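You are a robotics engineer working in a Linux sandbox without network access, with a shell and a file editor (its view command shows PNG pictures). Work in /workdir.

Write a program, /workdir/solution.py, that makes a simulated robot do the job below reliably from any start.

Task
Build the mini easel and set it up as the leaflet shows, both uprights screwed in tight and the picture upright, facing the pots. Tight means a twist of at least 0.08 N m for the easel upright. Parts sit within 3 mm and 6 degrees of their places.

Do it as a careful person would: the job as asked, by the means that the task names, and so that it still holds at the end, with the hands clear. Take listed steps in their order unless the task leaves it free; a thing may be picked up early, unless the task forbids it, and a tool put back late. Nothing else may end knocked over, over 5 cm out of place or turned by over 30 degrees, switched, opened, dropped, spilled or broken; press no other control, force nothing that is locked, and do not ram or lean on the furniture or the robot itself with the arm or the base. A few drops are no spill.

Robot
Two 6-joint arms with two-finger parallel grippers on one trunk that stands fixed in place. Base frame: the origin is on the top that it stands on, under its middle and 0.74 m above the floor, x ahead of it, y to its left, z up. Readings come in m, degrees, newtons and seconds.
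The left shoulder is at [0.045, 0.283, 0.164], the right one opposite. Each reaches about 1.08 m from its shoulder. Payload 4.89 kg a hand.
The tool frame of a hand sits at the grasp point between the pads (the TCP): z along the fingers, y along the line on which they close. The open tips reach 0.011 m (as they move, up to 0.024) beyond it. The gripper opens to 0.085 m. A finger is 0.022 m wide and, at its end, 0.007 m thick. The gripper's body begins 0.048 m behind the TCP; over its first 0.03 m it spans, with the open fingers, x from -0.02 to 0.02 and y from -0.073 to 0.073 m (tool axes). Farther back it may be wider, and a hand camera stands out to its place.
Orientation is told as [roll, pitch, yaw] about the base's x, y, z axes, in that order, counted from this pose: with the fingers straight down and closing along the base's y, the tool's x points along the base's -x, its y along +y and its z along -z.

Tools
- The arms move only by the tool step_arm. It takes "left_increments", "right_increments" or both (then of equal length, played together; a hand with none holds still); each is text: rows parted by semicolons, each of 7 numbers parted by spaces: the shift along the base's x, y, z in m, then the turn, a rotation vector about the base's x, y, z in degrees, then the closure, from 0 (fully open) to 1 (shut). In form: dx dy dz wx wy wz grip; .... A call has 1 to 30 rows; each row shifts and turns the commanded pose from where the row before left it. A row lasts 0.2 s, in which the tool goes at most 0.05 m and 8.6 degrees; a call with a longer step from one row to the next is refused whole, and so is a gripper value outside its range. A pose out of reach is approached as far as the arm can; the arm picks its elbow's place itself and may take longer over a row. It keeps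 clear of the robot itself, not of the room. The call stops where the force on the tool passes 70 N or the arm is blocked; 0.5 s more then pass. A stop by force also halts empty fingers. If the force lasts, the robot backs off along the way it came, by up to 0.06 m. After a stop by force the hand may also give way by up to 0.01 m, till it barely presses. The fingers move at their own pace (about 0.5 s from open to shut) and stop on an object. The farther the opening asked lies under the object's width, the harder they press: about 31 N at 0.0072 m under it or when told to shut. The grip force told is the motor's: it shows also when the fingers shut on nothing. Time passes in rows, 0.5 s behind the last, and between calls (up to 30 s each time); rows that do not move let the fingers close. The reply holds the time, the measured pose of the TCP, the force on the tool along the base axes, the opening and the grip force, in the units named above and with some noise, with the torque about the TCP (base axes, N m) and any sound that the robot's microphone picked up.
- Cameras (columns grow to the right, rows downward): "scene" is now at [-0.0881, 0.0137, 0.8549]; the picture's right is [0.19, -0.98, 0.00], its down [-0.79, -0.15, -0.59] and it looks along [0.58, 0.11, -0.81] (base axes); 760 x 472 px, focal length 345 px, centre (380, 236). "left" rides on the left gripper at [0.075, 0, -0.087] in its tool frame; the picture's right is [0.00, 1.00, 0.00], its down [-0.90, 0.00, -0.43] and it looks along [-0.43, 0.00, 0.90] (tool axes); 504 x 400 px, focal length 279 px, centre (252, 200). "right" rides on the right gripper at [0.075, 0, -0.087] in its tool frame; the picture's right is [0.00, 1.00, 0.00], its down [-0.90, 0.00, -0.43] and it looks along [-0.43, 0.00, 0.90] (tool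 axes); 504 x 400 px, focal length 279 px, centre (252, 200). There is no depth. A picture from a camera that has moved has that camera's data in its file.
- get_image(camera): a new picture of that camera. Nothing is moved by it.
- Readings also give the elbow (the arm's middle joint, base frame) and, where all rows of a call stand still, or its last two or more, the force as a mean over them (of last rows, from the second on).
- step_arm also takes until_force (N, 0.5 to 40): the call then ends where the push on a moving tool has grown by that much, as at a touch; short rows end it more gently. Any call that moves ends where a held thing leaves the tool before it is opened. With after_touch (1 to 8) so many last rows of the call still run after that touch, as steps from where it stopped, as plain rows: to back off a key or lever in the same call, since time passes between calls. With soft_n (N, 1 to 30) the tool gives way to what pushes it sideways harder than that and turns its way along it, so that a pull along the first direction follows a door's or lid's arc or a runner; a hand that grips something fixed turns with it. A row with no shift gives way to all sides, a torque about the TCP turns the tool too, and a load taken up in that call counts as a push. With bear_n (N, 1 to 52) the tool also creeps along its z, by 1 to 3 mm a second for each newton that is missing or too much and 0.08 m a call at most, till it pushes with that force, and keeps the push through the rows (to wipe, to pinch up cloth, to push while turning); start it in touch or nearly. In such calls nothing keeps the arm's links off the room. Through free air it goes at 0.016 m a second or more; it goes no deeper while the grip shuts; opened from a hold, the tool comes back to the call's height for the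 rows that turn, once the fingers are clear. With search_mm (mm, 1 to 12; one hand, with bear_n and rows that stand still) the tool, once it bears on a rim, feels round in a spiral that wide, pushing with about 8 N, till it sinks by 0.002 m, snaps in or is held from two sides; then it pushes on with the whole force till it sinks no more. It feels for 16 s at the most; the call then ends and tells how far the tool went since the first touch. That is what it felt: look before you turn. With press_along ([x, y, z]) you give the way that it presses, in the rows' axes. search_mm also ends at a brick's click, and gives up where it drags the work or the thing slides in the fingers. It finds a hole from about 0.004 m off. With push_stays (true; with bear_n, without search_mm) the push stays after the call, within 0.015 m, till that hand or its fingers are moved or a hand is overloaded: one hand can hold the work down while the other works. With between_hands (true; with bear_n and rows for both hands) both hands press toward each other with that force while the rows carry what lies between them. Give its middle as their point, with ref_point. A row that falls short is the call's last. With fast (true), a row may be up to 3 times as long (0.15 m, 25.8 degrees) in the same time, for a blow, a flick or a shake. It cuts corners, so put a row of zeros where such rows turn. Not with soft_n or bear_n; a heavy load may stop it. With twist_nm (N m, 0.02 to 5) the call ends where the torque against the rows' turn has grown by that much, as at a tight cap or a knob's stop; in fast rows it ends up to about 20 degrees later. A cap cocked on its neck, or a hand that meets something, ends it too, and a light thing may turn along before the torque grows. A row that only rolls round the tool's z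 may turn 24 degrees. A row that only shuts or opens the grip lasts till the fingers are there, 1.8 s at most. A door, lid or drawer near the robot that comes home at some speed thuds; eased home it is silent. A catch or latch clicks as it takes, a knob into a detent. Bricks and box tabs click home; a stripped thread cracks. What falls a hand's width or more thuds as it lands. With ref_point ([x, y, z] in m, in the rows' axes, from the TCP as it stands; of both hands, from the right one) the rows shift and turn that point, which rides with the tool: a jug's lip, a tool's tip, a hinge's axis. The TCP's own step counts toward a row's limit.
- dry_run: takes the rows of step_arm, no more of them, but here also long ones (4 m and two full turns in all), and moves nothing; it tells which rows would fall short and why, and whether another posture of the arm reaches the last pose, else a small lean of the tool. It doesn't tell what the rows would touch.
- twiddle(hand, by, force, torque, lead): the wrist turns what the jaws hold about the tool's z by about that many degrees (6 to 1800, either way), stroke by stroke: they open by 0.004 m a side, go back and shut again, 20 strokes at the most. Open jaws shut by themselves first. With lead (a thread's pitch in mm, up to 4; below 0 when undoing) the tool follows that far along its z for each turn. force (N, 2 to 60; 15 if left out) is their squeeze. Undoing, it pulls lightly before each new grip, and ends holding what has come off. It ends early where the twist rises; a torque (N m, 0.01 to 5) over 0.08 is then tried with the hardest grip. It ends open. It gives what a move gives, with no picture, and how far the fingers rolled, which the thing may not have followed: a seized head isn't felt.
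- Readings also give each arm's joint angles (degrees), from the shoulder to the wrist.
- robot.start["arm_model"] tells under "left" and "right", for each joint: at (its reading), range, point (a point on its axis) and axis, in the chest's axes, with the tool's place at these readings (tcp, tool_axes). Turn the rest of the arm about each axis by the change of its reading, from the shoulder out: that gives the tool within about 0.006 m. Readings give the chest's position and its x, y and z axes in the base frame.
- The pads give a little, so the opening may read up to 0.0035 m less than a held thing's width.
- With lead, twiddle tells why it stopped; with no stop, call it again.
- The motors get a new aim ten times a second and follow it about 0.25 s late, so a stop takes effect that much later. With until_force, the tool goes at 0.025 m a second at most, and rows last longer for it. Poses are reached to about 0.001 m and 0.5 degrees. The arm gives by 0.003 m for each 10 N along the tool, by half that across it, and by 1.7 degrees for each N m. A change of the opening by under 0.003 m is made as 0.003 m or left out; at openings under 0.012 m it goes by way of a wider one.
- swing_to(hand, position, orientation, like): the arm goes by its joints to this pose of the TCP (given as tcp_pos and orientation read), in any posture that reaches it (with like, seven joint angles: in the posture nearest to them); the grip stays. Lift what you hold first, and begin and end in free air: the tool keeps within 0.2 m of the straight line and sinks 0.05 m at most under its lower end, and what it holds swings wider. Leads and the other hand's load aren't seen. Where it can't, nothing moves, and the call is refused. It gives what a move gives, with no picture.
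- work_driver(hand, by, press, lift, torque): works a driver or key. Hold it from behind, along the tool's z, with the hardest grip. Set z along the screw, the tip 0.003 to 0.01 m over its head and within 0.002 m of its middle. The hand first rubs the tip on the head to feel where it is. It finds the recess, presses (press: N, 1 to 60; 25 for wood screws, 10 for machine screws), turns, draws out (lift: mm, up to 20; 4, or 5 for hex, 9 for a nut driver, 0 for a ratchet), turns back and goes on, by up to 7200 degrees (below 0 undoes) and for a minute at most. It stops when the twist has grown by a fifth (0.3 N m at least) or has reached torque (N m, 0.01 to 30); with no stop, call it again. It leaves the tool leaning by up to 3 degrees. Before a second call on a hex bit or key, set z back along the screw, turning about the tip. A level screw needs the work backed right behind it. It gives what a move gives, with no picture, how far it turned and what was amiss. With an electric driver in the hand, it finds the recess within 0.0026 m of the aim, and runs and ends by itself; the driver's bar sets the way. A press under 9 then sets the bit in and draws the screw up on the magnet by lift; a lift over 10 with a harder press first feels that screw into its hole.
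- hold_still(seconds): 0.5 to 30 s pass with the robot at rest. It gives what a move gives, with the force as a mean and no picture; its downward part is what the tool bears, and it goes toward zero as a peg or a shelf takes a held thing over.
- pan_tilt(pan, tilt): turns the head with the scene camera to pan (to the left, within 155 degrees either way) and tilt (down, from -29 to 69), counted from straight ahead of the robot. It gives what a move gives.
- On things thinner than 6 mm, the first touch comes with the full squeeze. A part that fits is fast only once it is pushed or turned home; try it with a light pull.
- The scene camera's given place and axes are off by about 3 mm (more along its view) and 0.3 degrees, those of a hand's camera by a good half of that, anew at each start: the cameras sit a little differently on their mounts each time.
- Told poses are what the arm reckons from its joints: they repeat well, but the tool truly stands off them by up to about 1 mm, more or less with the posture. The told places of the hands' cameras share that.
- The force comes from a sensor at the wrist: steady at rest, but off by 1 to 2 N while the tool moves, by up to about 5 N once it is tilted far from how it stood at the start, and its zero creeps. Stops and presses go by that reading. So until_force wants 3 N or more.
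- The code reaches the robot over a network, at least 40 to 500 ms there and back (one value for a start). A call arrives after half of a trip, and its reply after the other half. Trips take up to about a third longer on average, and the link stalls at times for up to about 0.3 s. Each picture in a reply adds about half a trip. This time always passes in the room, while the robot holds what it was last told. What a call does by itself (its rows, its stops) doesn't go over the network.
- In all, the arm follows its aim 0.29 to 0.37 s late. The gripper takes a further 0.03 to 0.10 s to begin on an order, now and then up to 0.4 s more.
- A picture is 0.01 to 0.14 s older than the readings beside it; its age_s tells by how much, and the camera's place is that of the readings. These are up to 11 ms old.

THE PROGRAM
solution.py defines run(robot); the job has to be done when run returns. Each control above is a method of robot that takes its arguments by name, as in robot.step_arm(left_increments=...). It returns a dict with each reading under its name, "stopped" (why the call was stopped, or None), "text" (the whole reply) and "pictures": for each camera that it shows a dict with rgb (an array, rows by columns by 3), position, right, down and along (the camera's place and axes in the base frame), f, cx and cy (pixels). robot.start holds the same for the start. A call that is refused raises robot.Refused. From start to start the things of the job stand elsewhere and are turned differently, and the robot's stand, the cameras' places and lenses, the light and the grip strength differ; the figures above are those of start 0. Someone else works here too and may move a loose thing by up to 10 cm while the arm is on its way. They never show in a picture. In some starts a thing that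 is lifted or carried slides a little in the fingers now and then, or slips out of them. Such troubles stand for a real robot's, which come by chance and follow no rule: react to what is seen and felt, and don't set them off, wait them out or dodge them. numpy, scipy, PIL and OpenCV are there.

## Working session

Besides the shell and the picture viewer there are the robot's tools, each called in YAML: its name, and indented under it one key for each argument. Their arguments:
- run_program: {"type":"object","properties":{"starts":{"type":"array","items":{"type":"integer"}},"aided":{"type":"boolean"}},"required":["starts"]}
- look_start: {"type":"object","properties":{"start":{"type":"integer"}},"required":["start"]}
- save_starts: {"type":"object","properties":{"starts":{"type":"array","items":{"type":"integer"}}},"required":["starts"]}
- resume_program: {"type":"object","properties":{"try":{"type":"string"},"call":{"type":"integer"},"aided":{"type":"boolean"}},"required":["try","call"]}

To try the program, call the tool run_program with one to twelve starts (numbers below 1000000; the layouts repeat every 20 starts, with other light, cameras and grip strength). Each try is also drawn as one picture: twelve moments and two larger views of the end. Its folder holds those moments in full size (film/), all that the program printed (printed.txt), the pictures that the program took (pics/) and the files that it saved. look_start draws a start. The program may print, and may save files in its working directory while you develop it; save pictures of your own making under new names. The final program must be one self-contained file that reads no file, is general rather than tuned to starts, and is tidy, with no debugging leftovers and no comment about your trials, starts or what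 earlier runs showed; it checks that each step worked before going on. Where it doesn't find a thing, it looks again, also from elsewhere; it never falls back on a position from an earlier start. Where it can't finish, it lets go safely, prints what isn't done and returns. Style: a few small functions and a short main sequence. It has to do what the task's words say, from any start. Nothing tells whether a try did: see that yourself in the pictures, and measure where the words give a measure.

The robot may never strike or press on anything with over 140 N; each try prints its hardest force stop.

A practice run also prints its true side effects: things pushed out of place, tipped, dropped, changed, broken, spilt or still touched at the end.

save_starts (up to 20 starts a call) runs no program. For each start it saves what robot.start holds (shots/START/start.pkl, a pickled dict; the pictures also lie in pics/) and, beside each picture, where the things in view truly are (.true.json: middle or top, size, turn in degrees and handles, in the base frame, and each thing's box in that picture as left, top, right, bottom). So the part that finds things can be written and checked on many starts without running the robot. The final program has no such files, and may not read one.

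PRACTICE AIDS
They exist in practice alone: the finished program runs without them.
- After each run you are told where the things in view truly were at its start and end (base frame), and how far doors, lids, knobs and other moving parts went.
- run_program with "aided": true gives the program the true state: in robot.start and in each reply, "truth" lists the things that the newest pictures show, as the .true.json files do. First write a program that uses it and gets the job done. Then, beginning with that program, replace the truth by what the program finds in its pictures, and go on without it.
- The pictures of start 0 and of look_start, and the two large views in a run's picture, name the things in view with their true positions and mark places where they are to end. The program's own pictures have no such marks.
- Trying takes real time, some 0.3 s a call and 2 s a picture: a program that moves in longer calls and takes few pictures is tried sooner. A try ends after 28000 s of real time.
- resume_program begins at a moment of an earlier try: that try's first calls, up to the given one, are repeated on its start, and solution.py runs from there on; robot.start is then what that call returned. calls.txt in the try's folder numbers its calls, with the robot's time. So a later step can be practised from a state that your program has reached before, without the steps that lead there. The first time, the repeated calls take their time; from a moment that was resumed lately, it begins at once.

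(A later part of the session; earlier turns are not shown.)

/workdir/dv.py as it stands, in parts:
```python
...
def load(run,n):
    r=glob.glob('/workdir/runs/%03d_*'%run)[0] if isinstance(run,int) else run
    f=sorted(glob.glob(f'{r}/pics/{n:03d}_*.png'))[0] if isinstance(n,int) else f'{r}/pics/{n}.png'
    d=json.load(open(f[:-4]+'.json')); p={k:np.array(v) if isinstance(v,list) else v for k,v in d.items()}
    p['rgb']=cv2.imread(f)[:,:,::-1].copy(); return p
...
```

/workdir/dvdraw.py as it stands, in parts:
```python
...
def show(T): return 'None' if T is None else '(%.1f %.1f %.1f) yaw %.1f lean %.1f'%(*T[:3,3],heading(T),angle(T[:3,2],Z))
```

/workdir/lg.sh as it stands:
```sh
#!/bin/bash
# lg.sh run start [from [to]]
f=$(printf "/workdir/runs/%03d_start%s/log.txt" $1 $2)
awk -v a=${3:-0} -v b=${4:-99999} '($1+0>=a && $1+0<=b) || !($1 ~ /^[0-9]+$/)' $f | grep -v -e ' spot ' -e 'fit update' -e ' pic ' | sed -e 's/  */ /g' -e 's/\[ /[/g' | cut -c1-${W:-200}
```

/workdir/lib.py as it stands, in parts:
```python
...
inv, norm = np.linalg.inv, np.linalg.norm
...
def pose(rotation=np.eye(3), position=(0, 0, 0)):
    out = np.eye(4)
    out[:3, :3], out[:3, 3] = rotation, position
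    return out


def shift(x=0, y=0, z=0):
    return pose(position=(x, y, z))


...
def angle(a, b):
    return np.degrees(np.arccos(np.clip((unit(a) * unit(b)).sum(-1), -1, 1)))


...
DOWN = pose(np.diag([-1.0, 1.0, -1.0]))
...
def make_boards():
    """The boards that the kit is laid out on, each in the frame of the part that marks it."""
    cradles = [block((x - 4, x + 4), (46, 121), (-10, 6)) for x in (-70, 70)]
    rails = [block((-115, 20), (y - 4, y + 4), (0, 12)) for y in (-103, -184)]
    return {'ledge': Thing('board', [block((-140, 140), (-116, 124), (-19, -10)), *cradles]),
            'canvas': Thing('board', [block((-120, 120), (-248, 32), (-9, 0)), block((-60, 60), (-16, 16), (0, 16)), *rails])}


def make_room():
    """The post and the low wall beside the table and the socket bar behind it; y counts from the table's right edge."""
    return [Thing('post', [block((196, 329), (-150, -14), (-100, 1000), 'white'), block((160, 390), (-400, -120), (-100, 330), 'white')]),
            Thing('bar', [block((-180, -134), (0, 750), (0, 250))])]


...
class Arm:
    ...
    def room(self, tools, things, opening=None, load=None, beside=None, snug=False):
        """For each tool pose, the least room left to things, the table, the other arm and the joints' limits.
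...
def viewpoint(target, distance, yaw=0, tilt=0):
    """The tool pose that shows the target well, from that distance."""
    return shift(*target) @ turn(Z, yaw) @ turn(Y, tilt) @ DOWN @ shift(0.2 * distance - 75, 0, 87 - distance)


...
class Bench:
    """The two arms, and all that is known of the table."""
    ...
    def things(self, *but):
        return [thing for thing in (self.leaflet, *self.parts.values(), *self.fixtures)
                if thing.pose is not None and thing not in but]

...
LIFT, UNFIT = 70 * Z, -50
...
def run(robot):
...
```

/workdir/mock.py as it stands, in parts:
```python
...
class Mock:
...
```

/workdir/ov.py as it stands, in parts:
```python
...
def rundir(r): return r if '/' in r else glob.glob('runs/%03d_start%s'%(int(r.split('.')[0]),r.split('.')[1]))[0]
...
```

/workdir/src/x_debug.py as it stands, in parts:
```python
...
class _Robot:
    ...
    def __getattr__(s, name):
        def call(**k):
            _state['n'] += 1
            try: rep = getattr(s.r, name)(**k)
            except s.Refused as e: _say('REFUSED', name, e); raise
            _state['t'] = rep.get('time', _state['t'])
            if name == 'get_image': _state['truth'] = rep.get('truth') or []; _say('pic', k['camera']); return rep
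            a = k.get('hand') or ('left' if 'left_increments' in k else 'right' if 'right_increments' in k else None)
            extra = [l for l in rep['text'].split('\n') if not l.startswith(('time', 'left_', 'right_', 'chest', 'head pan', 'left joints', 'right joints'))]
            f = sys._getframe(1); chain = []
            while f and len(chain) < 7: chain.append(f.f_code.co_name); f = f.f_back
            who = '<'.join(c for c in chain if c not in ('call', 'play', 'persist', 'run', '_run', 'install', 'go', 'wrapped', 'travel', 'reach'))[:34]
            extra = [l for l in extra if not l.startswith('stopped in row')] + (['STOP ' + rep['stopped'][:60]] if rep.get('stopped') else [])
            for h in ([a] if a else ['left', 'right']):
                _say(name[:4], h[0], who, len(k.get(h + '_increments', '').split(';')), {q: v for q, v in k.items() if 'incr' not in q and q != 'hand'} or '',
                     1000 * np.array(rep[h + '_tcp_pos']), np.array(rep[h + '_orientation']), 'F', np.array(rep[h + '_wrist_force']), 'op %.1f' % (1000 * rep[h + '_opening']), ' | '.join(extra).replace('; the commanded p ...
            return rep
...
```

```bash
cd /workdir && W=200 ./lg.sh 20 27 344 360 | cut -c1-200; cat > st.py <<'E'
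"""a Bench in the state of a logged event"""
from ov import *
import mock
def state(run,n=None):
    r=rundir(run); ev,views=pickle.load(open(r+'/events.pkl','rb'))
    e=[e for e in ev if n is None or e['n']<=n][-1]
    b=Bench(mock.Mock(int(run.split('.')[1])%20)); P=e['poses']
    for k,t in b.parts.items(): t.pose=P.get(k)
    b.leaflet.pose=P['leaflet']; b.edge=P['post'][1,3]; b.fixtures=make_room()
    for f in b.fixtures: f.pose=P['post']
    for t,k in zip(make_boards().values(),[k for k in P if 'board' in k]): t.pose=P[k]; b.fixtures.append(t)
    for a in b.arms: a.pose=a.home=viewpoint((480,a.side*330,0),470,0,12)
    return b,r,views,e
def why(bench,arm,part,tool,way,opening):
    steps=np.array([shift(*way*s) for s in np.linspace(0,1,int(norm(way)/30)+2)]); tools=steps@tool
    r={t.name:arm.room(tools,[t],opening,beside=shift(0,-arm.side*900,600)@DOWN,snug=True).min() for t in bench.things(part)}
    r['none']=arm.room(tools,[],opening,beside=arm.other.home,snug=True).min()-0.01
    k=sorted(r,key=r.get)[:2]; return ' '.join('%s %.0f'%(a,r[a]) for a in k)
def explain(bench,part):
    print(part.name,show(part.pose))
    for arm in bench.arms:
        for tool,width in part.grasps:
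            pk=part.pose@part.twins@tool
            rp=[arm.room(np.array([shift(*LIFT*s) for s in np.linspace(0,1,4)])@t,bench.things(part),width+10,beside=arm.other.home,snug=True).min() for t in pk]
            print(arm.name,'tilt %.0f'%angle(tool[:3,2],-Z),'| pick',why(bench,arm,part,pk[np.argmax(rp)],LIFT,width+10))
E
python3 -c "
from st import *
b=state('20.27')[0]; explain(b,b.parts['tub'])"
```

```text
344 1020.0 step l park<survey 15 [541.5 330.4 378.9] [0. 12. -0.2] F [-1. 0.3 0.5] op 0.0 
347 1020.0 refine tub ['345_left', '346_right', '347_scene'] 0.58 1.02 (463.5 136.7 4.3) y0.3 l5.4 mark 0.50 err [1.2 2.4 4.4]
347 1020.0 refine tub ['345_left', '346_right', '347_scene'] 0.10 0.60 (17.4 -498.1 5.1) y0.0 l0.0 mark 0.50 err [-446.6 -631.1 5.4]
347 1020.0 refine tub ['345_left', '346_right', '347_scene'] 0.16 0.66 (-10.0 391.7 4.9) y-0.0 l0.0 mark 0.50 err [-474. 258.7 5.1]
347 1020.0 refine tub ['345_left', '346_right', '347_scene'] 0.96 1.46 (460.6 155.3 21.6) y-67.6 l90.0 mark 0.50 err [1.2 -0.5 -1.4]
348 1027.3 step l look<measure 12 [554.6 131.9 68.8] [0.3 39.9 0.2] F [0.1 1.6 1.9] op 0.0 
350 1034.0 step l look<measure 26 [472.1 121.2 123.1] [-0.2 -14.9 -60.1] F [-1. -0.3 1.2] op 0.0 
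351 1034.0 refine tub ['349_left', '351_left'] 0.99 1.49 (460.4 156.1 22.5) y-80.5 l90.0 mark 0.50 err [0.6 0.3 -0.5]
351 1034.0 refine tub ['349_left', '351_left'] 0.99 1.49 (460.4 156.1 22.5) y-80.1 l90.0 mark 0.50 err [0.6 0.3 -0.5]
351 1034.0 TROUBLE no grasp of the tub has room
352 1039.0 step l park<survey 11 [541.6 330.5 379.1] [0. 12. 0.1] F [-1.1 0.6 0.2] op 0.0 
356 1045.4 step l look<measure 12 [556.2 133. 70.1] [0.3 40. 0.1] F [-0.2 1. 1.8] op 0.0 
358 1052.0 step l look<measure 26 [471.1 122. 124.7] [-0.2 -15. -60.1] F [-1.2 -0.1 1.2] op 0.0 
359 1052.0 refine tub ['357_left', '359_left'] 0.99 1.49 (460.5 156.2 22.7) y-82.1 l90.0 mark 0.50 err [0.8 0.3 -0.3]
359 1052.0 refine tub ['357_left', '359_left'] 0.99 1.49 (460.5 156.2 22.7) y-81.8 l90.0 mark 0.50 err [0.8 0.3 -0.3]
359 1052.0 TROUBLE no grasp of the tub has room
360 1057.4 step l park<survey 11 [541.5 330.7 379.1] [-0.1 12. 0.1] F [-1.1 -0.2 0.3] op 0.0 
tub (460.3 156.0 22.5) yaw -81.8 lean 90.0
left tilt 15 | pick beaker -136 clamp -102
left tilt 30 | pick none -41 leaflet -41
left tilt 15 | pick beaker -136 clamp -102
left tilt 30 | pick none -41 leaflet -41
left tilt 45 | pick none -28 leaflet -28
left tilt 45 | pick none -28 leaflet -28
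left tilt 60 | pick none -27 leaflet -27
right tilt 15 | pick beaker -110 ledge -105
right tilt 30 | pick leaflet -62 none -51
right tilt 15 | pick beaker -110 ledge -105
right tilt 30 | pick leaflet -62 none -51
right tilt 45 | pick leaflet -54 none -42
right tilt 45 | pick leaflet -54 none -42
right tilt 60 | pick ledge -30 none -27
```

```bash
cd /workdir && f() { W=175 ./lg.sh 20 $1 $2 $3 | grep -v -e settle -e measure_easel | sed 's/stopped in row//; s/(left hand)//; s/(right hand)//; s/the force on the tool changed/force/'; echo; }; grep -h TROUBLE runs/020_start{22,27,38,25}/log.txt | grep -e home -e missed -e beaker -e moved | grep -v leaflet; f 22 224 270; f 22 300 309
```

```text
258  780.0 TROUBLE the canvas does not go home
308  872.4 TROUBLE the fingers missed the crest
198  687.9 TROUBLE the collar 2 does not go home
283  796.9 TROUBLE the beaker is not where it was
140  535.7 TROUBLE the collar 2 has moved
224 685.6 fit measure_hold canvas ['224_left'] 0.99 0.00 (485.7 -15.0 264.4) y99.6 l0.3 moved [-0. 0.1 0. -0. -0. -0. ] err [-0.4 -1.7 -0.6] 
227 691.7 step l line<lower<build_in 8 {'until_force': 8} [483.7 -3.4 362. ] [-0.1 0.2 -80.4] F [0.3 -0.1 0.9] op 16.9 
228 698.7 step l line<lower<build_in 10 {'until_force': 8} [484. -3.4 204.8] [0.4 0.1 -80.4] F [0.1 0.3 -0.2] op 16.9 
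229 700.4 step l line<lower<build_in 8 {'until_force': 8} [484.8 -3.4 204.4] [0.5 0.1 -80.7] F [-0.4 0.2 1.4] op 16.9 STOP  5 : the force on the tool 
230 703.9 step l line<build_in<build 14 [482.5 -3.5 378.1] [-0.2 0.8 -80.7] F [-0.6 0.7 0.5] op 16.9 
234 710.6 step l line<lower<build_in 8 {'until_force': 8} [485.2 -3.1 362.2] [0.1 0.2 -80.7] F [0.3 -0.3 0.5] op 16.9 
235 717.6 step l line<lower<build_in 10 {'until_force': 8} [485.5 -3.5 204.6] [0.1 0.1 -80.7] F [-0.9 0.1 1.4] op 16.9 
236 719.3 step l line<lower<build_in 8 {'until_force': 8} [485.8 -3.4 204.3] [0.6 0. -80.6] F [-0.2 -0.5 1.2] op 16.9 STOP  5 : the force on the tool 
237 722.9 step l line<build_in<build 14 [484.1 -3.7 377.8] [-0.2 0.8 -80.6] F [-0.7 0.1 -0.2] op 16.9 
241 729.5 step l line<lower<build_in 8 {'until_force': 8} [483.7 -2. 361.7] [0.1 0.2 -80.6] F [-0.4 0.3 0.3] op 16.9 
242 736.8 step l line<lower<build_in 10 {'until_force': 8} [484.8 -2.4 210.2] [0.6 -0.3 -80.5] F [-0.1 0.3 2.2] op 16.9 STOP  10 : the force on the to
243 740.3 step l line<build_in<build 14 [483.2 -2. 377.8] [-0.5 1. -81. ] F [0. -0.2 -0.4] op 16.9 
247 747.0 step l line<lower<build_in 8 {'until_force': 8} [482.3 -3.1 363.3] [0.1 -0.1 -80.5] F [0.2 0.2 -0.3] op 16.9 
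248 754.0 step l line<lower<build_in 10 {'until_force': 8} [482.3 -3.3 204.1] [0.2 0.5 -80.5] F [-0.4 0.2 -0.4] op 16.9 
249 755.9 step l line<lower<build_in 8 {'until_force': 8} [482.7 -3. 201.7] [0.3 0. -80.5] F [0. 0.6 0.2] op 16.9 STOP  6 : the force on the tool chan
250 759.4 step l line<build_in<build 14 [482.1 -3.1 377.9] [0.1 0.5 -81. ] F [0.3 0.3 -0.5] op 16.9 
254 766.1 step l line<lower<build_in 8 {'until_force': 8} [483.5 -5.2 362.9] [0. 0.6 -80.5] F [-0.1 0.2 0.4] op 16.9 
255 773.1 step l line<lower<build_in 10 {'until_force': 8} [484. -5.1 205.9] [-0.1 -0.3 -81. ] F [-0.6 1.9 3.9] op 16.9 
256 775.0 step l line<lower<build_in 9 {'until_force': 8} [483.4 -5.3 204.1] [0.3 -0.1 -80.7] F [0.4 0. 1.4] op 16.9 STOP  6 : the force on the tool c
257 778.5 step l line<build_in<build 14 [483.3 -5. 378. ] [0.1 0.5 -80.7] F [-0.5 0. -0.4] op 16.9 
258 780.0 step l line<build_in<build 4 [483.4 -3.9 402.2] [0.1 0.5 -80.7] F [-0.8 -0.1 0.3] op 16.9 
258 780.0 TROUBLE the canvas does not go home
259 783.4 step l park<survey 13 [541.1 330.4 378.9] [-0.1 12.1 0.2] F [-0.3 -0.1 0.5] op 16.9 
263 787.9 step l aim<build_in 13 [652.5 -3. 422.2] [0.4 0. -80.7] F [-0.4 0.1 0.2] op 16.9 
264 787.9 fit measure_hold canvas ['264_left'] 0.94 0.00 (655.4 -20.1 293.8) y99.3 l2.2 moved [0.7 -4.6 -4.1 -1.9 -0.3 0. ] err [0.6 -2.7 2.8] 
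264 787.9 fit measure_hold canvas ['264_left'] 0.98 0.00 (654.9 -17.4 291.6) y99.3 l1.0 moved [-0.5 2.7 -2.2 1.2 0.2 -0.1] err [0.3 -1.4 0.6] 
265 790.5 step l aim<build_in 7 [483. -2.5 395.9] [-0.1 1.1 -80.6] F [-0.3 0.1 0.4] op 16.9 
266 790.5 fit measure_hold canvas ['266_left'] 0.98 0.00 (483.9 -14.7 265.0) y99.4 l0.2 moved [0. -0.1 -0. 0. 0. -0. ] err [0.1 -1.8 1. ] 
269 796.9 step l line<lower<build_in 8 {'until_force': 8} [483.3 -2.9 369. ] [0.2 0.6 -80.6] F [-0.9 -0.2 0.5] op 16.9 
270 804.0 step l line<lower<build_in 10 {'until_force': 8} [483.3 -3.3 211.6] [0.2 1.2 -81. ] F [-0.6 0.1 0.3] op 16.9 

301 861.5 step l look<measure 10 [490.7 385.9 124. ] [-0.1 39.9 120.3] F [-0.9 -0.4 -1.3] op 65.2 
302 861.5 refine crest ['300_left', '302_left'] 0.92 1.42 (546.4 290.2 20.1) y5.7 l0.0 mark 0.50 err [0.4 0.2 -0.9]
302 861.5 refine crest ['300_left', '302_left'] 0.93 1.43 (546.4 290.2 20.1) y5.7 l0.0 mark 0.50 err [0.4 0.2 -0.9]
303 866.6 step l fetch 19 [547. 290.4 120.5] [0.2 0. 5.8] F [-0.1 -0.2 1.7] op 46.1 
304 866.6 fit close_in crest ['304_left'] 0.93 0.00 (546.2 289.8 20.1) y5.7 l0.0 moved [-0.2 -0.4 -0. -0. -0. 0. ] err [0.2 -0.2 -0.9] 
304 866.6 fit close_in crest ['304_left'] 0.93 0.00 (546.2 289.8 20.1) y5.7 l0.0 moved [-0. -0. -0. -0. -0. 0.] err [0.2 -0.2 -0.9] 
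305 868.1 step l line<close_in<fetch 3 [545.5 289.9 98.3] [0.1 0.1 5.9] F [-0.4 0.1 1.3] op 46.1 
306 869.8 step l close_in<fetch<build 9 {'until_force': 6} [545.9 289.7 85.2] [0.2 0. 5.9] F [0.8 -0.7 2.5] op 46.1 STOP  2 : the force on the tool ch
307 870.7 step l fingers<close_in<fetch 1 [546. 289.7 85.3] [0.2 0. 5.9] F [0.5 -0.6 2.1] op 46.1 
308 872.4 step l line<close_in<fetch 5 [546.6 290.6 120.3] [0.1 -0.1 5.4] F [-0.3 -0.2 0.9] op 46.1 
308 872.4 TROUBLE the fingers missed the crest
309 874.9 step l park<survey 9 [541. 330.6 378.3] [-0.1 11.9 0. ] F [0. -0.5 1.2] op 46.1 
```

```bash
cd /workdir && ls && wc -l src/*.py && cat src/a_geo.py src/b_parts.py
```

```text
__pycache__
all_truth.txt
base0.py
base1.py
diag.py
dv.py
dv2.py
dvdraw.py
ed.py
kin.py
lay.py
lg.sh
lib.py
lib.sh
m.sh
mk.sh
mk2.sh
mock.py
mock0.py
mont.py
old
ov.py
pics
runs
shape.py
shots
solution.py
src
st.py
start0
t1.py
t2.py
t3.py
t4.py
t5.py
t6.py
t7.py
view
  182 src/a_geo.py
   95 src/b_parts.py
   90 src/c_robot.py
  180 src/d_arm.py
  249 src/e_see.py
  163 src/f_bench.py
  277 src/g_handle.py
   58 src/h_main.py
   69 src/x_debug.py
    6 src/y_room.py
 1369 total
"""Builds the mini easel of the leaflet with two arms.

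Lengths are in mm, angles in degrees, and a pose is a 4 x 4 matrix in the robot's base frame.
Every part has a shape model. It is found by its colour, measured by fitting the model's
outline to the pictures, and moved along paths that are checked against all other models.
"""
from copy import copy
from functools import cached_property, lru_cache
from itertools import product

import cv2
import numpy as np
from scipy.spatial import ConvexHull
from scipy.spatial.distance import cdist
from scipy.spatial.transform import Rotation

X, Y, Z = np.eye(3)
SAME = np.eye(4)
inv, norm = np.linalg.inv, np.linalg.norm


class Trouble(Exception):
    """A step did not go as planned."""


class NoRoom(Trouble):
    """An arm has no room for what it should do."""


class BadHold(Trouble):
    """A thing sits in the fingers so that it has to be taken anew."""


# ---------------------------------------------------------------- poses

def unit(v):
    return v / np.maximum(norm(v, axis=-1, keepdims=True), 1e-9)


def pose(rotation=np.eye(3), position=(0, 0, 0)):
    out = np.eye(4)
    out[:3, :3], out[:3, 3] = rotation, position
    return out


def shift(x=0, y=0, z=0):
    return pose(position=(x, y, z))


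def turn(axis, degrees):
    return pose(Rotation.from_rotvec(axis * degrees, degrees=True).as_matrix())


def axes(z, x, position=(0, 0, 0)):
    """The pose with this z axis and an x axis as near to x as can be."""
    z = unit(np.array(z, float))
    x = unit(x - np.dot(x, z) * z)
    return pose(np.column_stack([x, np.cross(z, x), z]), position)


def nudge(step):
    """The pose of a shift (first three numbers) and a rotation vector (last three)."""
    return pose(Rotation.from_rotvec(step[3:], degrees=True).as_matrix(), step[:3])


def stepped(frame, step):
    """The frame after a shift and a turn about its origin, both along the base's axes."""
    return pose(nudge(step)[:3, :3] @ frame[:3, :3], frame[:3, 3] + step[:3])


def as_step(frame):
    return np.r_[frame[:3, 3], Rotation.from_matrix(frame[:3, :3]).as_rotvec(degrees=True)]


def between(start, end):
    """The shift and the turn from one pose to another, along the base's axes."""
    return as_step(pose(end[:3, :3] @ start[:3, :3].T, end[:3, 3] - start[:3, 3]))


def apply(frame, points):
    return np.asarray(points, float) @ np.swapaxes(frame[..., :3, :3], -1, -2) + frame[..., None, :3, 3]


def angle(a, b):
    return np.degrees(np.arccos(np.clip((unit(a) * unit(b)).sum(-1), -1, 1)))


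def heading(frame):
    return np.degrees(np.arctan2(frame[1, 0], frame[0, 0]))


DOWN = pose(np.diag([-1.0, 1.0, -1.0]))


# ---------------------------------------------------------------- shapes

class Solid:
    """A convex piece of a thing, given by its corners."""

    def __init__(self, corners, colour=None, is_round=False, frame=SAME):
        corners = np.array(corners, float)
        low, high = corners.min(0), corners.max(0)
        self.corners, self.colour, self.is_round = apply(frame, corners), colour, is_round
        self.planes = np.unique(ConvexHull(self.corners).equations.round(5), axis=0)
        self.frame, self.half = frame @ shift(*(low + high) / 2), (high - low) / 2

    def distance(self, frame, points):
        """Signed distance of points from the box or cylinder that encloses this piece."""
        local = np.abs(apply(inv(frame @ self.frame), points))
        x, y, z = (local[..., i] - self.half[i] for i in range(3))
        if self.is_round:
            x = np.hypot(local[..., 0], local[..., 1]) - self.half[0]
            y = np.minimum(x, 0)
        outside = np.sqrt(np.maximum(x, 0) ** 2 + np.maximum(y, 0) ** 2 + np.maximum(z, 0) ** 2)
        return outside + np.minimum(np.maximum(np.maximum(x, y), z), 0)

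    def hides(self, frame, eye, points):
        """Which of the points lie behind this piece, seen from the eye."""
        eye, points = apply(inv(frame), [eye])[0], apply(inv(frame), points)
        start = self.planes[:, :3] @ eye + self.planes[:, 3] + 0.3
        rate = (points - eye) @ self.planes[:, :3].T
        cross = -start / np.where(np.abs(rate) < 1e-9, 1e-9, rate)
        enter = np.where(rate < -1e-9, cross, 0).max(1)
        leave = np.where(rate >= -1e-9, cross, 1).min(1)
        return np.maximum(enter, 0) < np.minimum(leave, 1)

    def skin(self, gap=13):
        """Points on the enclosing box or cylinder."""
        grid = [np.linspace(-1, 1, int(np.ceil(2 * h / gap)) + 1) for h in self.half]
        points = np.array(list(product(*grid)))
        points = points[np.abs(points).max(1) == 1]
        if self.is_round:
            points[:, :2] = unit(points[:, :2]) * np.abs(points[:, :2]).max(1, keepdims=True)
        return apply(self.frame, points * self.half)


def block(xs, ys, zs, colour=None, frame=SAME):
    return Solid(list(product(xs, ys, zs)), colour, frame=frame)


def circle(radius, count=40):
    angles = np.arange(count) * 2 * np.pi / count
    return radius * np.column_stack([np.cos(angles), np.sin(angles), np.zeros(count)])


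def lathed(profile, colour=None, frame=SAME):
    """A round piece from its (radius, height) pairs."""
    return Solid(np.vstack([circle(r) + z * Z for r, z in profile]), colour, True, frame)


class Thing:
    """A rigid thing and its pose, which is None until it is found.

    holes: the rims of its holes, as (x, y, z, radius, facing); mark: a grey or blue spot that tells its ends apart;
    rests: the ways in which it may lie; twins: the turns that leave it as it is;
    grasps: tool poses in its frame, with the widths there.
    """

    def __init__(self, name, solids, holes=(), mark=None, rests=(SAME,), twins=(SAME,), grasps=()):
        self.name, self.solids, self.holes, self.mark = name, solids, holes, mark
        self.rests, self.twins, self.grasps, self.pose = rests, np.array(twins), grasps, None
        self.corners = np.vstack([solid.corners for solid in solids])
        self.middle = (self.corners.min(0) + self.corners.max(0)) / 2
        self.radius = norm(self.corners - self.middle, axis=1).max()
        self.colours = {solid.colour for solid in solids}

    @cached_property
    def skin(self):
        return np.vstack([solid.skin() for solid in self.solids])

    def centre(self):
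        return apply(self.pose, [self.middle])[0]

    def turned(self, change):
        """Its pose after a turn about its middle."""
        return shift(*self.centre()) @ change @ shift(*-self.centre()) @ self.pose

    def levelled(self):
        """Its pose with the most nearly upright of its axes quite upright."""
        axis = self.pose[:3, np.abs(self.pose[2, :3]).argmax()]
        axis = axis * np.sign(axis[2])
        return self.turned(turn(unit(np.cross(axis, Z)), angle(axis, Z)))


# ---------------------------------------------------------------- the kit

# The parts have their origin underneath and stand as in the finished easel, whose front is -y.
BASE_TOP, ROD_LENGTH, STUD_LENGTH, PITCH = 26, 222, 7, 1.25
ROD_TOP = BASE_TOP + ROD_LENGTH

# The leaflet's steps in their order: each part's place on the base, and how far above it the way is free.
STEPS = {
    'upright 1': ((-55, 45, BASE_TOP), STUD_LENGTH),
    'upright 2': ((55, 45, BASE_TOP), STUD_LENGTH),
    'collar 1': ((-55, 45, BASE_TOP), ROD_TOP - BASE_TOP),
    'collar 2': ((55, 45, BASE_TOP), ROD_TOP - BASE_TOP),
    'ledge': ((0, 45, 50), ROD_TOP - 50),
    'canvas': ((0, 26.2, 72), ROD_TOP - 72),
    'clamp': ((0, 45, 202), ROD_TOP - 202 + 8),
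    'crest': ((0, 45, 237), ROD_TOP - 237),
    'beaker': ((-75, -40, 16), 10),
    'tub': ((75, -40, 16), 10),
}


def finger_tip(opening):
    """How far the finger tips reach beyond the TCP."""
    return np.sqrt(57.5 ** 2 - (opening / 2 - 5.5) ** 2) - 33


def grasp(point, width, tilt=0, yaw=0, beyond=0):
    """A grasp across y whose finger tips end beyond the point; a positive tilt lifts the camera."""
    return shift(*point) @ turn(Z, yaw) @ turn(Y, tilt) @ DOWN @ shift(z=beyond - finger_tip(width)), width


def make_parts():
    def bores(height, radius, xs=(-55, 55)):
        return [(x, 0, z, radius, facing) for x in xs for z, facing in ((height, 1), (0, -1))]

    def from_above(xs, y, z, width, tilts=(0,)):
        return [grasp((x * way, y, z + 11 * abs(np.sin(np.radians(tilt)))), width, tilt, 90 - 90 * way)
                for tilt in tilts for x in xs for way in (1, -1)]

    spins, half_turns = [turn(Z, yaw) for yaw in range(0, 360, 15)], [SAME, turn(Z, 180)]
    standing, lying = shift(z=5), shift(z=22) @ turn(Y, 90)
    sockets = [(*STEPS[name][0][:2], BASE_TOP, radius, 1)
               for name, radius in (('upright 1', 4), ('upright 2', 4), ('beaker', 22.75), ('tub', 22.75))]
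    arch = [(x, y, z) for x, rise, _ in circle(72)[:21] for y in (-14, 14) for z in (0, 16 + rise * 16 / 72)]
    rod = dict(solids=[lathed([(8, 0), (8, ROD_LENGTH - 6), (5, ROD_LENGTH)], 'wood'),
                       lathed([(3, -STUD_LENGTH), (4, 1 - STUD_LENGTH), (4, 0)], 'steel')],
               mark=(0, 0, -3), rests=[shift(z=20) @ turn(Y, 90)], twins=spins,
               grasps=[grasp((0, 0, 110), 16, 90, beyond=depth) for depth in (11, 6)])
    collar = dict(solids=[lathed([(22, 0), (22, 24)], 'green')], holes=bores(24, 8.3, [0]),
                  rests=[standing, lying], twins=spins,
                  grasps=[grasp((0, 0, z), 44, tilt, beyond=8.5) for z, tilt in [*product((19, 23), (55, 65)), (14, 0), (16, 30)]])
    pot_grasps = [grasp((0, 0, 39), 44, tilt, beyond=13) for tilt in (15, 30, -15, -30, 45, -45, 60)]
    parts = [
        Thing('base', [block((-120, 120), (-75, 75), (0, BASE_TOP), 'wood')], sockets),
        Thing('canvas', [block((-90, 90), (-8.5, 8.5), (0, 130), 'white')], mark=(0, -9, 35),
              rests=[shift(z=9)], grasps=from_above([-12], 0, 100, 17, (0, 25, -25))),
        Thing('ledge', [block((-90, 90), (-36, 18), (0, 22), 'wood'), block((-90, 90), (-36, -29.5), (20, 31), 'wood')],
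              bores(22, 8.6), rests=[shift(z=19)], grasps=from_above([0], -32.75, 22.5, 6.5)),
        Thing('crest', [Solid(arch, 'wood')], rests=[shift(z=21)], twins=half_turns, grasps=from_above((0, 25), 0, 6, 28, (0, 20, -20))[::2]),
        Thing('upright 1', **rod), Thing('upright 2', **rod),
        Thing('clamp', [block((-72, 72), (-37, 14), (0, 12), 'green'), block((-25, 25), (-37, -32), (-8, 2), 'green')],
              bores(12, 8.8), rests=[shift(z=12)], grasps=from_above((0, 25, -25, 50), -11.5, 3.5, 51, (0, 20, -20))),
        Thing('collar 1', **collar), Thing('collar 2', **collar),
        Thing('beaker', [lathed([(21, 0), (22, 1.5), (22, 55)], 'blue')], [(0, 0, 55, 19, 1)],
              rests=[standing, lying], twins=spins, grasps=pot_grasps),
        Thing('tub', [lathed([(21, 0), (22, 1.5), (22, 35)], 'pink'), lathed([(23, 35), (23, 45), (21.5, 46.5)], 'white')],
              rests=[standing, lying], twins=spins, grasps=pot_grasps),
    ]
    return {part.name: part for part in parts}


def make_leaflet():
    """The leaflet on its stand, with grasps along its upper edge."""
    panel = shift(0, -96.5, 0) @ turn(X, -30)
    grasps = [grasp((x, 1.5, 290), 3, tilt, yaw, beyond=8)
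              for x in (0, -70, 70, -180, 180) for tilt in (-60, -30, 0, 30, 60) for yaw in (0, 180)]
    return Thing('leaflet', [block((-210, 210), (-96.5, 96.5), (0, 3), 'white'),
                             block((-210, 210), (0, 3), (0, 305), 'white', panel)],
                 grasps=[(panel @ tool, width) for tool, width in grasps])


def make_boards():
    """The boards that the kit is laid out on, each in the frame of the part that marks it."""
    cradles = [block((x - 4, x + 4), (46, 121), (-10, 6)) for x in (-70, 70)]
    rails = [block((-115, 20), (y - 4, y + 4), (0, 12)) for y in (-103, -184)]
    return {'ledge': Thing('board', [block((-140, 140), (-116, 124), (-19, -10)), *cradles]),
            'canvas': Thing('board', [block((-120, 120), (-248, 32), (-9, 0)), block((-60, 60), (-16, 16), (0, 16)), *rails])}


def make_room():
    """The post and the low wall beside the table and the socket bar behind it; y counts from the table's right edge."""
    return [Thing('post', [block((196, 329), (-150, -14), (-100, 1000), 'white'), block((160, 390), (-400, -120), (-100, 330), 'white')]),
            Thing('bar', [block((-180, -134), (0, 750), (0, 250))])]
```

```bash
cd /workdir && cat src/c_robot.py src/d_arm.py
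```

```text
# ---------------------------------------------------------------- the robot's own shape

@lru_cache(None)
def hand_solids(opening):
    """Pads, finger linkages and palm in the tool frame."""
    y, tip = opening / 2, finger_tip(opening)
    solids = []
    for side in (-1, 1):
        pad = product((-11, 11), (y, y + 7.5), (tip - 37.5, tip))
        back = [(x, y + out, tip - up) for x in (-13.5, 13.5) for out, up in ((7, 16), (2, 38), (2, 50), (31, 45), (32, 56))]
        link = [(x, out, z) for x in (-19.5, 19.5) for out, z in
                ((y + 2, tip - 41), (y + 13, tip - 40), (y + 32, tip - 54), (62 + y / 7, -60 - y / 2), (62, -93), (7, -80))]
        solids += [Solid(np.array(list(corners)) * (1, side, 1)) for corners in (pad, back, link)]
    return solids + [block((-20, 20), (-37, 37), (-95, -56)), block((-36, 36), (-37, 37), (-95, -68))]


@lru_cache(None)
def hand_balls(opening):
    """Balls (x, y, z, radius) that fill the hand, with a margin that grows away from the tips."""
    balls = []
    for solid in hand_solids(opening):
        ends = solid.corners[ConvexHull(solid.corners).simplices]
        shares = np.array([s for s in product(range(4), repeat=3) if sum(s) == 3]) / 3
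        points = np.vstack([solid.corners, (shares @ ends).reshape(-1, 3)])
        points = points[np.unique((points // 9).astype(int), axis=0, return_index=True)[1]]
        points = np.unique(np.vstack([solid.corners, points]), axis=0)
        balls += [(*point, np.clip(-point[2] / 10, 1, 5)) for point in points]
    balls += [(0, 0, z, 43) for z in range(-180, -100, 15)]
    balls += [(82, 0, z, 21) for z in (-92, -103)] + [(x, 0, -115, 16) for x in (45, 62)]
    balls += [(-43, y, z, 18) for y in (-8, 8) for z in (-92, -108)]
    return np.array(balls)


def arm_balls(side, tools):
    """For tool poses: the arm's ball centres, their radii, the wrist's roll and the joints' slack."""
    x, z = tools[:, :3, 0], tools[:, :3, 2]
    foot, wrist = np.array([60, side * 420, 164]), tools[:, :3, 3] - 242 * z
    away = np.hypot(*(wrist - foot)[:, :2].T)
    pan = np.arctan2(*(wrist - foot)[:, 1::-1].T) + side * np.arcsin(134 / np.maximum(away, 134))
    ahead = np.column_stack([np.cos(pan), np.sin(pan), 0 * pan])
    inward = -side * np.cross(Z, ahead)
    knuckle = unit(side * np.cross(inward, z))
    bend = wrist - 100 * knuckle
    fore = bend - 127 * inward
    out, up = ((fore - foot) * ahead).sum(1), (fore - foot)[:, 2]
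    reach = np.hypot(out, up)
    lift = np.arctan2(out, up) - np.arccos(np.clip((425 ** 2 + reach ** 2 - 392 ** 2) / (850 * reach), -1, 1))
    upper = np.sin(lift)[:, None] * ahead + np.cos(lift)[:, None] * Z
    shoulder = foot + 138 * inward
    elbow = shoulder + 425 * upper
    tubes = [(shoulder + 20 * inward, shoulder - 60 * inward, 60, 3), (shoulder, shoulder + 100 * upper, 58, 5),
             (shoulder + 125 * upper, elbow, 50, 10), (elbow + 15 * inward, elbow - 131 * inward, 60, 4),
             (elbow - 131 * inward, fore, 42, 10), (fore - 20 * inward, bend, 44, 4),
             (bend - 20 * knuckle, wrist, 44, 4), (wrist - 20 * z, wrist + 50 * z, 44, 3)]
    centres = np.stack([a + (b - a) * t for a, b, _, count in tubes for t in np.linspace(0, 1, count)], 1)
    radii = np.concatenate([[radius + 6] * count for _, _, radius, count in tubes])
    roll = np.degrees(np.arctan2((np.cross(x, knuckle) * z).sum(1), -(knuckle * x).sum(1)))
    square = np.degrees(np.arccos(np.abs((z * inward).sum(1)).clip(0, 1)))
    slack = np.min([(805 - reach) / 2, (reach - 170) / 2, (away - 190) / 2, square - 22, 170 - np.abs(roll)], axis=0)
    return centres, radii, roll, slack


def gaps(centres, radii, things, table=True):
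    """The room that each ball leaves to the things and the table, up to 40 mm."""
    room = np.minimum(centres[..., 2] - radii + (0 if table else 99), 40)
    for thing in things:
        near = norm(centres - thing.centre(), axis=-1) - radii < thing.radius + 40
        if near.any():
            distance = np.full(near.shape, np.inf)
            distance[near] = np.min([solid.distance(thing.pose, centres[near]) for solid in thing.solids], axis=0)
            room = np.minimum(room, distance - radii)
    return room


def glide(start, end, laps=0, pace=40):
    """Poses from start to end, eased at both ends; the turn about the vertical may take extra laps."""
    change = Rotation.from_matrix(end[:3, :3] @ start[:3, :3].T)
    yaw = (np.degrees(2 * np.arctan2(*change.as_quat()[2:])) + 180) % 360 - 180 + 360 * laps
    tip = (Rotation.from_rotvec(-yaw * Z, degrees=True) * change).as_rotvec(degrees=True)
    travel = end[:3, 3] - start[:3, 3]
    rows = max(norm(travel) / pace, np.hypot(yaw, norm(tip)) / 7.5)
    count = int(np.ceil(rows + 2)) if rows > 0.3 else 1
    speed = np.minimum(np.minimum(np.arange(count) + 1, count - np.arange(count)), 3)
    share = (np.cumsum(speed) / speed.sum())[:, None]
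    turns = Rotation.from_rotvec(share * yaw * Z, degrees=True) * Rotation.from_rotvec(share * tip, degrees=True)
    poses = np.tile(start, (count, 1, 1))
    poses[:, :3, :3], poses[:, :3, 3] = turns.as_matrix() @ start[:3, :3], start[:3, 3] + share * travel
    return poses


# ---------------------------------------------------------------- moving

def camera_pose(picture):
    turned = np.column_stack([picture[key] for key in ('right', 'down', 'along')])
    return pose(Rotation.from_matrix(turned).as_matrix(), 1000 * np.array(picture['position']))


class Arm:
    """One arm: its readings, the room that it has, and its moves."""

    def __init__(self, robot, name):
        self.robot, self.name, self.side = robot, name, 1 if name == 'left' else -1
        self.held, self.hold = None, None   # the thing in the fingers and its pose in the tool frame
        self.other, self.width = None, 85
        self.read(robot.start)
        self.home = shift(500, self.side * 330, 380) @ DOWN
        self.eye = inv(self.pose) @ camera_pose(robot.start['pictures'][name])
        self.mount = SAME                   # how far the camera truly sits from its told place

    def read(self, reply):
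        turned = Rotation.from_euler('xyz', reply[self.name + '_orientation'], degrees=True)
        self.pose = pose(turned.as_matrix(), 1000 * np.array(reply[self.name + '_tcp_pos'])) @ DOWN
        self.opening = 1000 * reply[self.name + '_opening']
        self.force = np.array(reply[self.name + '_wrist_force'])
        if self.held and self.opening < self.grip_width - 4.5:
            self.held.pose, self.held = None, None
        if self.held:
            self.held.pose = self.pose @ self.hold

    def call(self, control, **arguments):
        """Calls a control of the robot and reads the reply."""
        try:
            reply = getattr(self.robot, control)(**arguments)
        except self.robot.Refused as refusal:
            raise Trouble('a move was refused: %s' % refusal)
        held = self.held
        self.read(reply)
        if held and not self.held:
            raise Trouble('the %s slipped out of the fingers' % held.name)
        return reply

    def balls(self, tool, fingers=True):
        """The whole arm at this tool pose, coarsely."""
        centres, radii = arm_balls(self.side, tool[None])[:2]
        hand = np.array([(0, 0, -130, 45), (70, 0, -100, 35)]
                        + fingers * [(0, 0, -10, 35), *product([0], (-35, 35), (-75, -30), [40])])
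        return np.vstack([centres[0], apply(tool, hand[:, :3])]), np.r_[radii, hand[:, 3]]

    def room(self, tools, things, opening=None, load=None, beside=None, snug=False):
        """For each tool pose, the least room left to things, the table, the other arm and the joints' limits.

        load: points of a held thing in the tool frame; beside: the other arm's tool pose, if not the present one.
        The arm's links count their room threefold, and with snug so do the finger tips.
        """
        tools = np.reshape(tools, (-1, 4, 4))
        links, sizes, _, slack = arm_balls(self.side, tools)
        hand = hand_balls(round(np.clip(self.width if opening is None else opening, 0, 85)))
        weights = np.r_[np.full(len(sizes), 3), np.where(snug & (hand[:, 2] > -10), 3, 1)]
        if load is not None:
            hand = np.vstack([hand, np.column_stack([load, np.full(len(load), 2)])])
            weights = np.r_[weights, np.ones(len(load))]
        centres, radii = np.hstack([links, apply(tools, hand[:, :3])]), np.r_[sizes, hand[:, 3]]
        few = np.r_[0:len(sizes), len(sizes):len(radii):7]
        others, other_radii = self.other.balls(self.other.pose if beside is None else beside)
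        apart = cdist(centres[:, few].reshape(-1, 3), others).reshape(len(tools), len(few), -1) - other_radii
        return np.min([3 * slack, (gaps(centres, radii, things) * weights).min(1), (apart.min(2) - radii[few]).min(1)], axis=0)

    def leg(self, start, end, pace=40):
        """The poses from start to end that keep the wrist's roll within its range, or None."""
        for poses in sorted((glide(start, end, laps, pace) for laps in (0, -1, 1)), key=len):
            roll = arm_balls(self.side, np.concatenate([start[None], poses]))[2]
            if np.abs(np.diff(roll)).max() < 40:
                return poses

    def ways(self, start, goal):
        """Chains of poses from start to goal: straight, over the things, by a place in between, or by a side step."""
        def over(first, last, height, *midway):
            lifted = [shift(z=max(0, height - frame[2, 3])) @ frame for frame in (first, last)]
            return [first, lifted[0], *midway, lifted[1], last]

        heights = np.arange(min(start[2, 3], goal[2, 3]) + 45, 520, 45)
        yield [start, goal]
        for height in heights:
            yield over(start, goal, height)
        for height, (x, y), like in product(heights[::2], [(620, 150), (480, 330)], (start, goal)):
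            yield over(start, goal, height, shift(x, self.side * y, height) @ turn(Z, heading(like @ turn(Z, 90)) - 90) @ turn(X, 180))
        for *step, height in np.random.default_rng(0).uniform(-1, 1, (80, 7)) * (160, 160, 80, 30, 30, 30, 250):
            yield [start, *over(stepped(start, step), goal, 250 + height)]
            yield [*over(start, stepped(goal, step), 250 + height), goal]

    def route(self, goal, things):
        """The first way to the goal with ample room, else the roomiest free one, else None."""
        things = [thing for thing in things if thing is not self.held]
        load = apply(self.hold, self.held.skin) if self.held else None
        ends, best = np.array([self.pose, goal]), (-np.inf, None)
        end_room = self.room(ends, things, load=load)

        def spare(first, last):
            """How much room a leg lacks: 25 mm are wanted, but less near the ends of the route."""
            poses = self.leg(first, last, 15)
            if poses is None:
                return -np.inf
            room = self.room(poses, things, load=load)
            wanted = (end_room - 3 + 0.15 * norm(poses[:, None, :3, 3] - ends[:, :3, 3], axis=-1)).min(1)
            return (room - np.minimum(25, wanted)).min() if room.min() >= min(3, end_room[0] - 1) else -np.inf

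        for rank, way in enumerate(self.ways(*ends)):
            pairs, worth = [(a, b) for a, b in zip(way, way[1:]) if not np.allclose(a, b)] or [ends], -rank / 20
            if worth <= best[0]:
                break
            for pair in pairs:
                worth = min(worth, spare(*pair) - rank / 20) if worth > best[0] else -np.inf
            if worth > best[0]:
                best = worth, np.concatenate([self.leg(*pair) for pair in pairs])
        return best[1]

    def play(self, poses, **guards):
        """Sends the poses as rows, and tells why the arm stopped early, if it did."""
        grip = np.clip(1 - self.width / 85, 0, 1)
        for first in range(0, len(poses), 30):
            chain = [self.pose, *poses[first:first + 30]]
            rows = [np.r_[between(a, b) * ([0.001] * 3 + [1] * 3), grip] for a, b in zip(chain, chain[1:])]
            text = '; '.join(' '.join('%.6f' % value for value in row) for row in rows)
            stopped = self.call('step_arm', **{self.name + '_increments': text}, **guards)['stopped']
            if stopped:
                return stopped

    def line(self, goal, pace=40, **guards):
        return self.play(glide(self.pose, goal, pace=pace), **guards)

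    def settle(self, goal):
        """Comes down on a near pose in slow moves, for the arm ignores very small corrections."""
        if self.pose[2, 3] < goal[2, 3] + 6:
            self.line(shift(z=7) @ goal, 10)
        self.line(shift(z=3) @ goal, 2.5)
        self.line(goal, 2)

    def travel(self, goal, things):
        """Goes to the goal round the things, and tells whether there was a way."""
        poses = self.route(goal, things)
        if poses is None:
            return False
        stopped = self.play(poses)
        miss = between(self.pose, goal)
        if stopped or norm(miss[:3]) > 8 or norm(miss[3:]) > 4:
            raise Trouble('the %s arm did not get there (%s)' % (self.name, stopped))
        return True

    def fingers(self, width):
        self.width = width
        self.play([self.pose])

    def take(self, thing, width):
        """Shuts the fingers, and tells whether they hold something of that width."""
        self.fingers(0)
        if width - min(4.5, width * 0.7) < self.opening < width + 3:
            self.held, self.hold, self.grip_width = thing, inv(self.pose) @ thing.pose, width
        return self.held is thing

    def release(self, spare=14):
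        self.held = None
        self.fingers(self.opening + spare)

    def sight(self, tool, points, things):
        """The share of the points that the camera would show from this tool pose, clear of the fingers."""
        camera = tool @ self.eye
        x, y, depth = apply(inv(camera), points).T
        seen = (np.abs(x) < 0.85 * depth) & (y > -0.68 * depth) & (y < 0.13 * depth)
        for thing in things:
            frame = tool @ self.hold if thing is self.held else thing.pose
            for solid in thing.solids:
                seen &= ~solid.hides(frame, camera[:3, 3], points)
        return seen.mean()


def viewpoint(target, distance, yaw=0, tilt=0):
    """The tool pose that shows the target well, from that distance."""
    return shift(*target) @ turn(Z, yaw) @ turn(Y, tilt) @ DOWN @ shift(0.2 * distance - 75, 0, 87 - distance)
```

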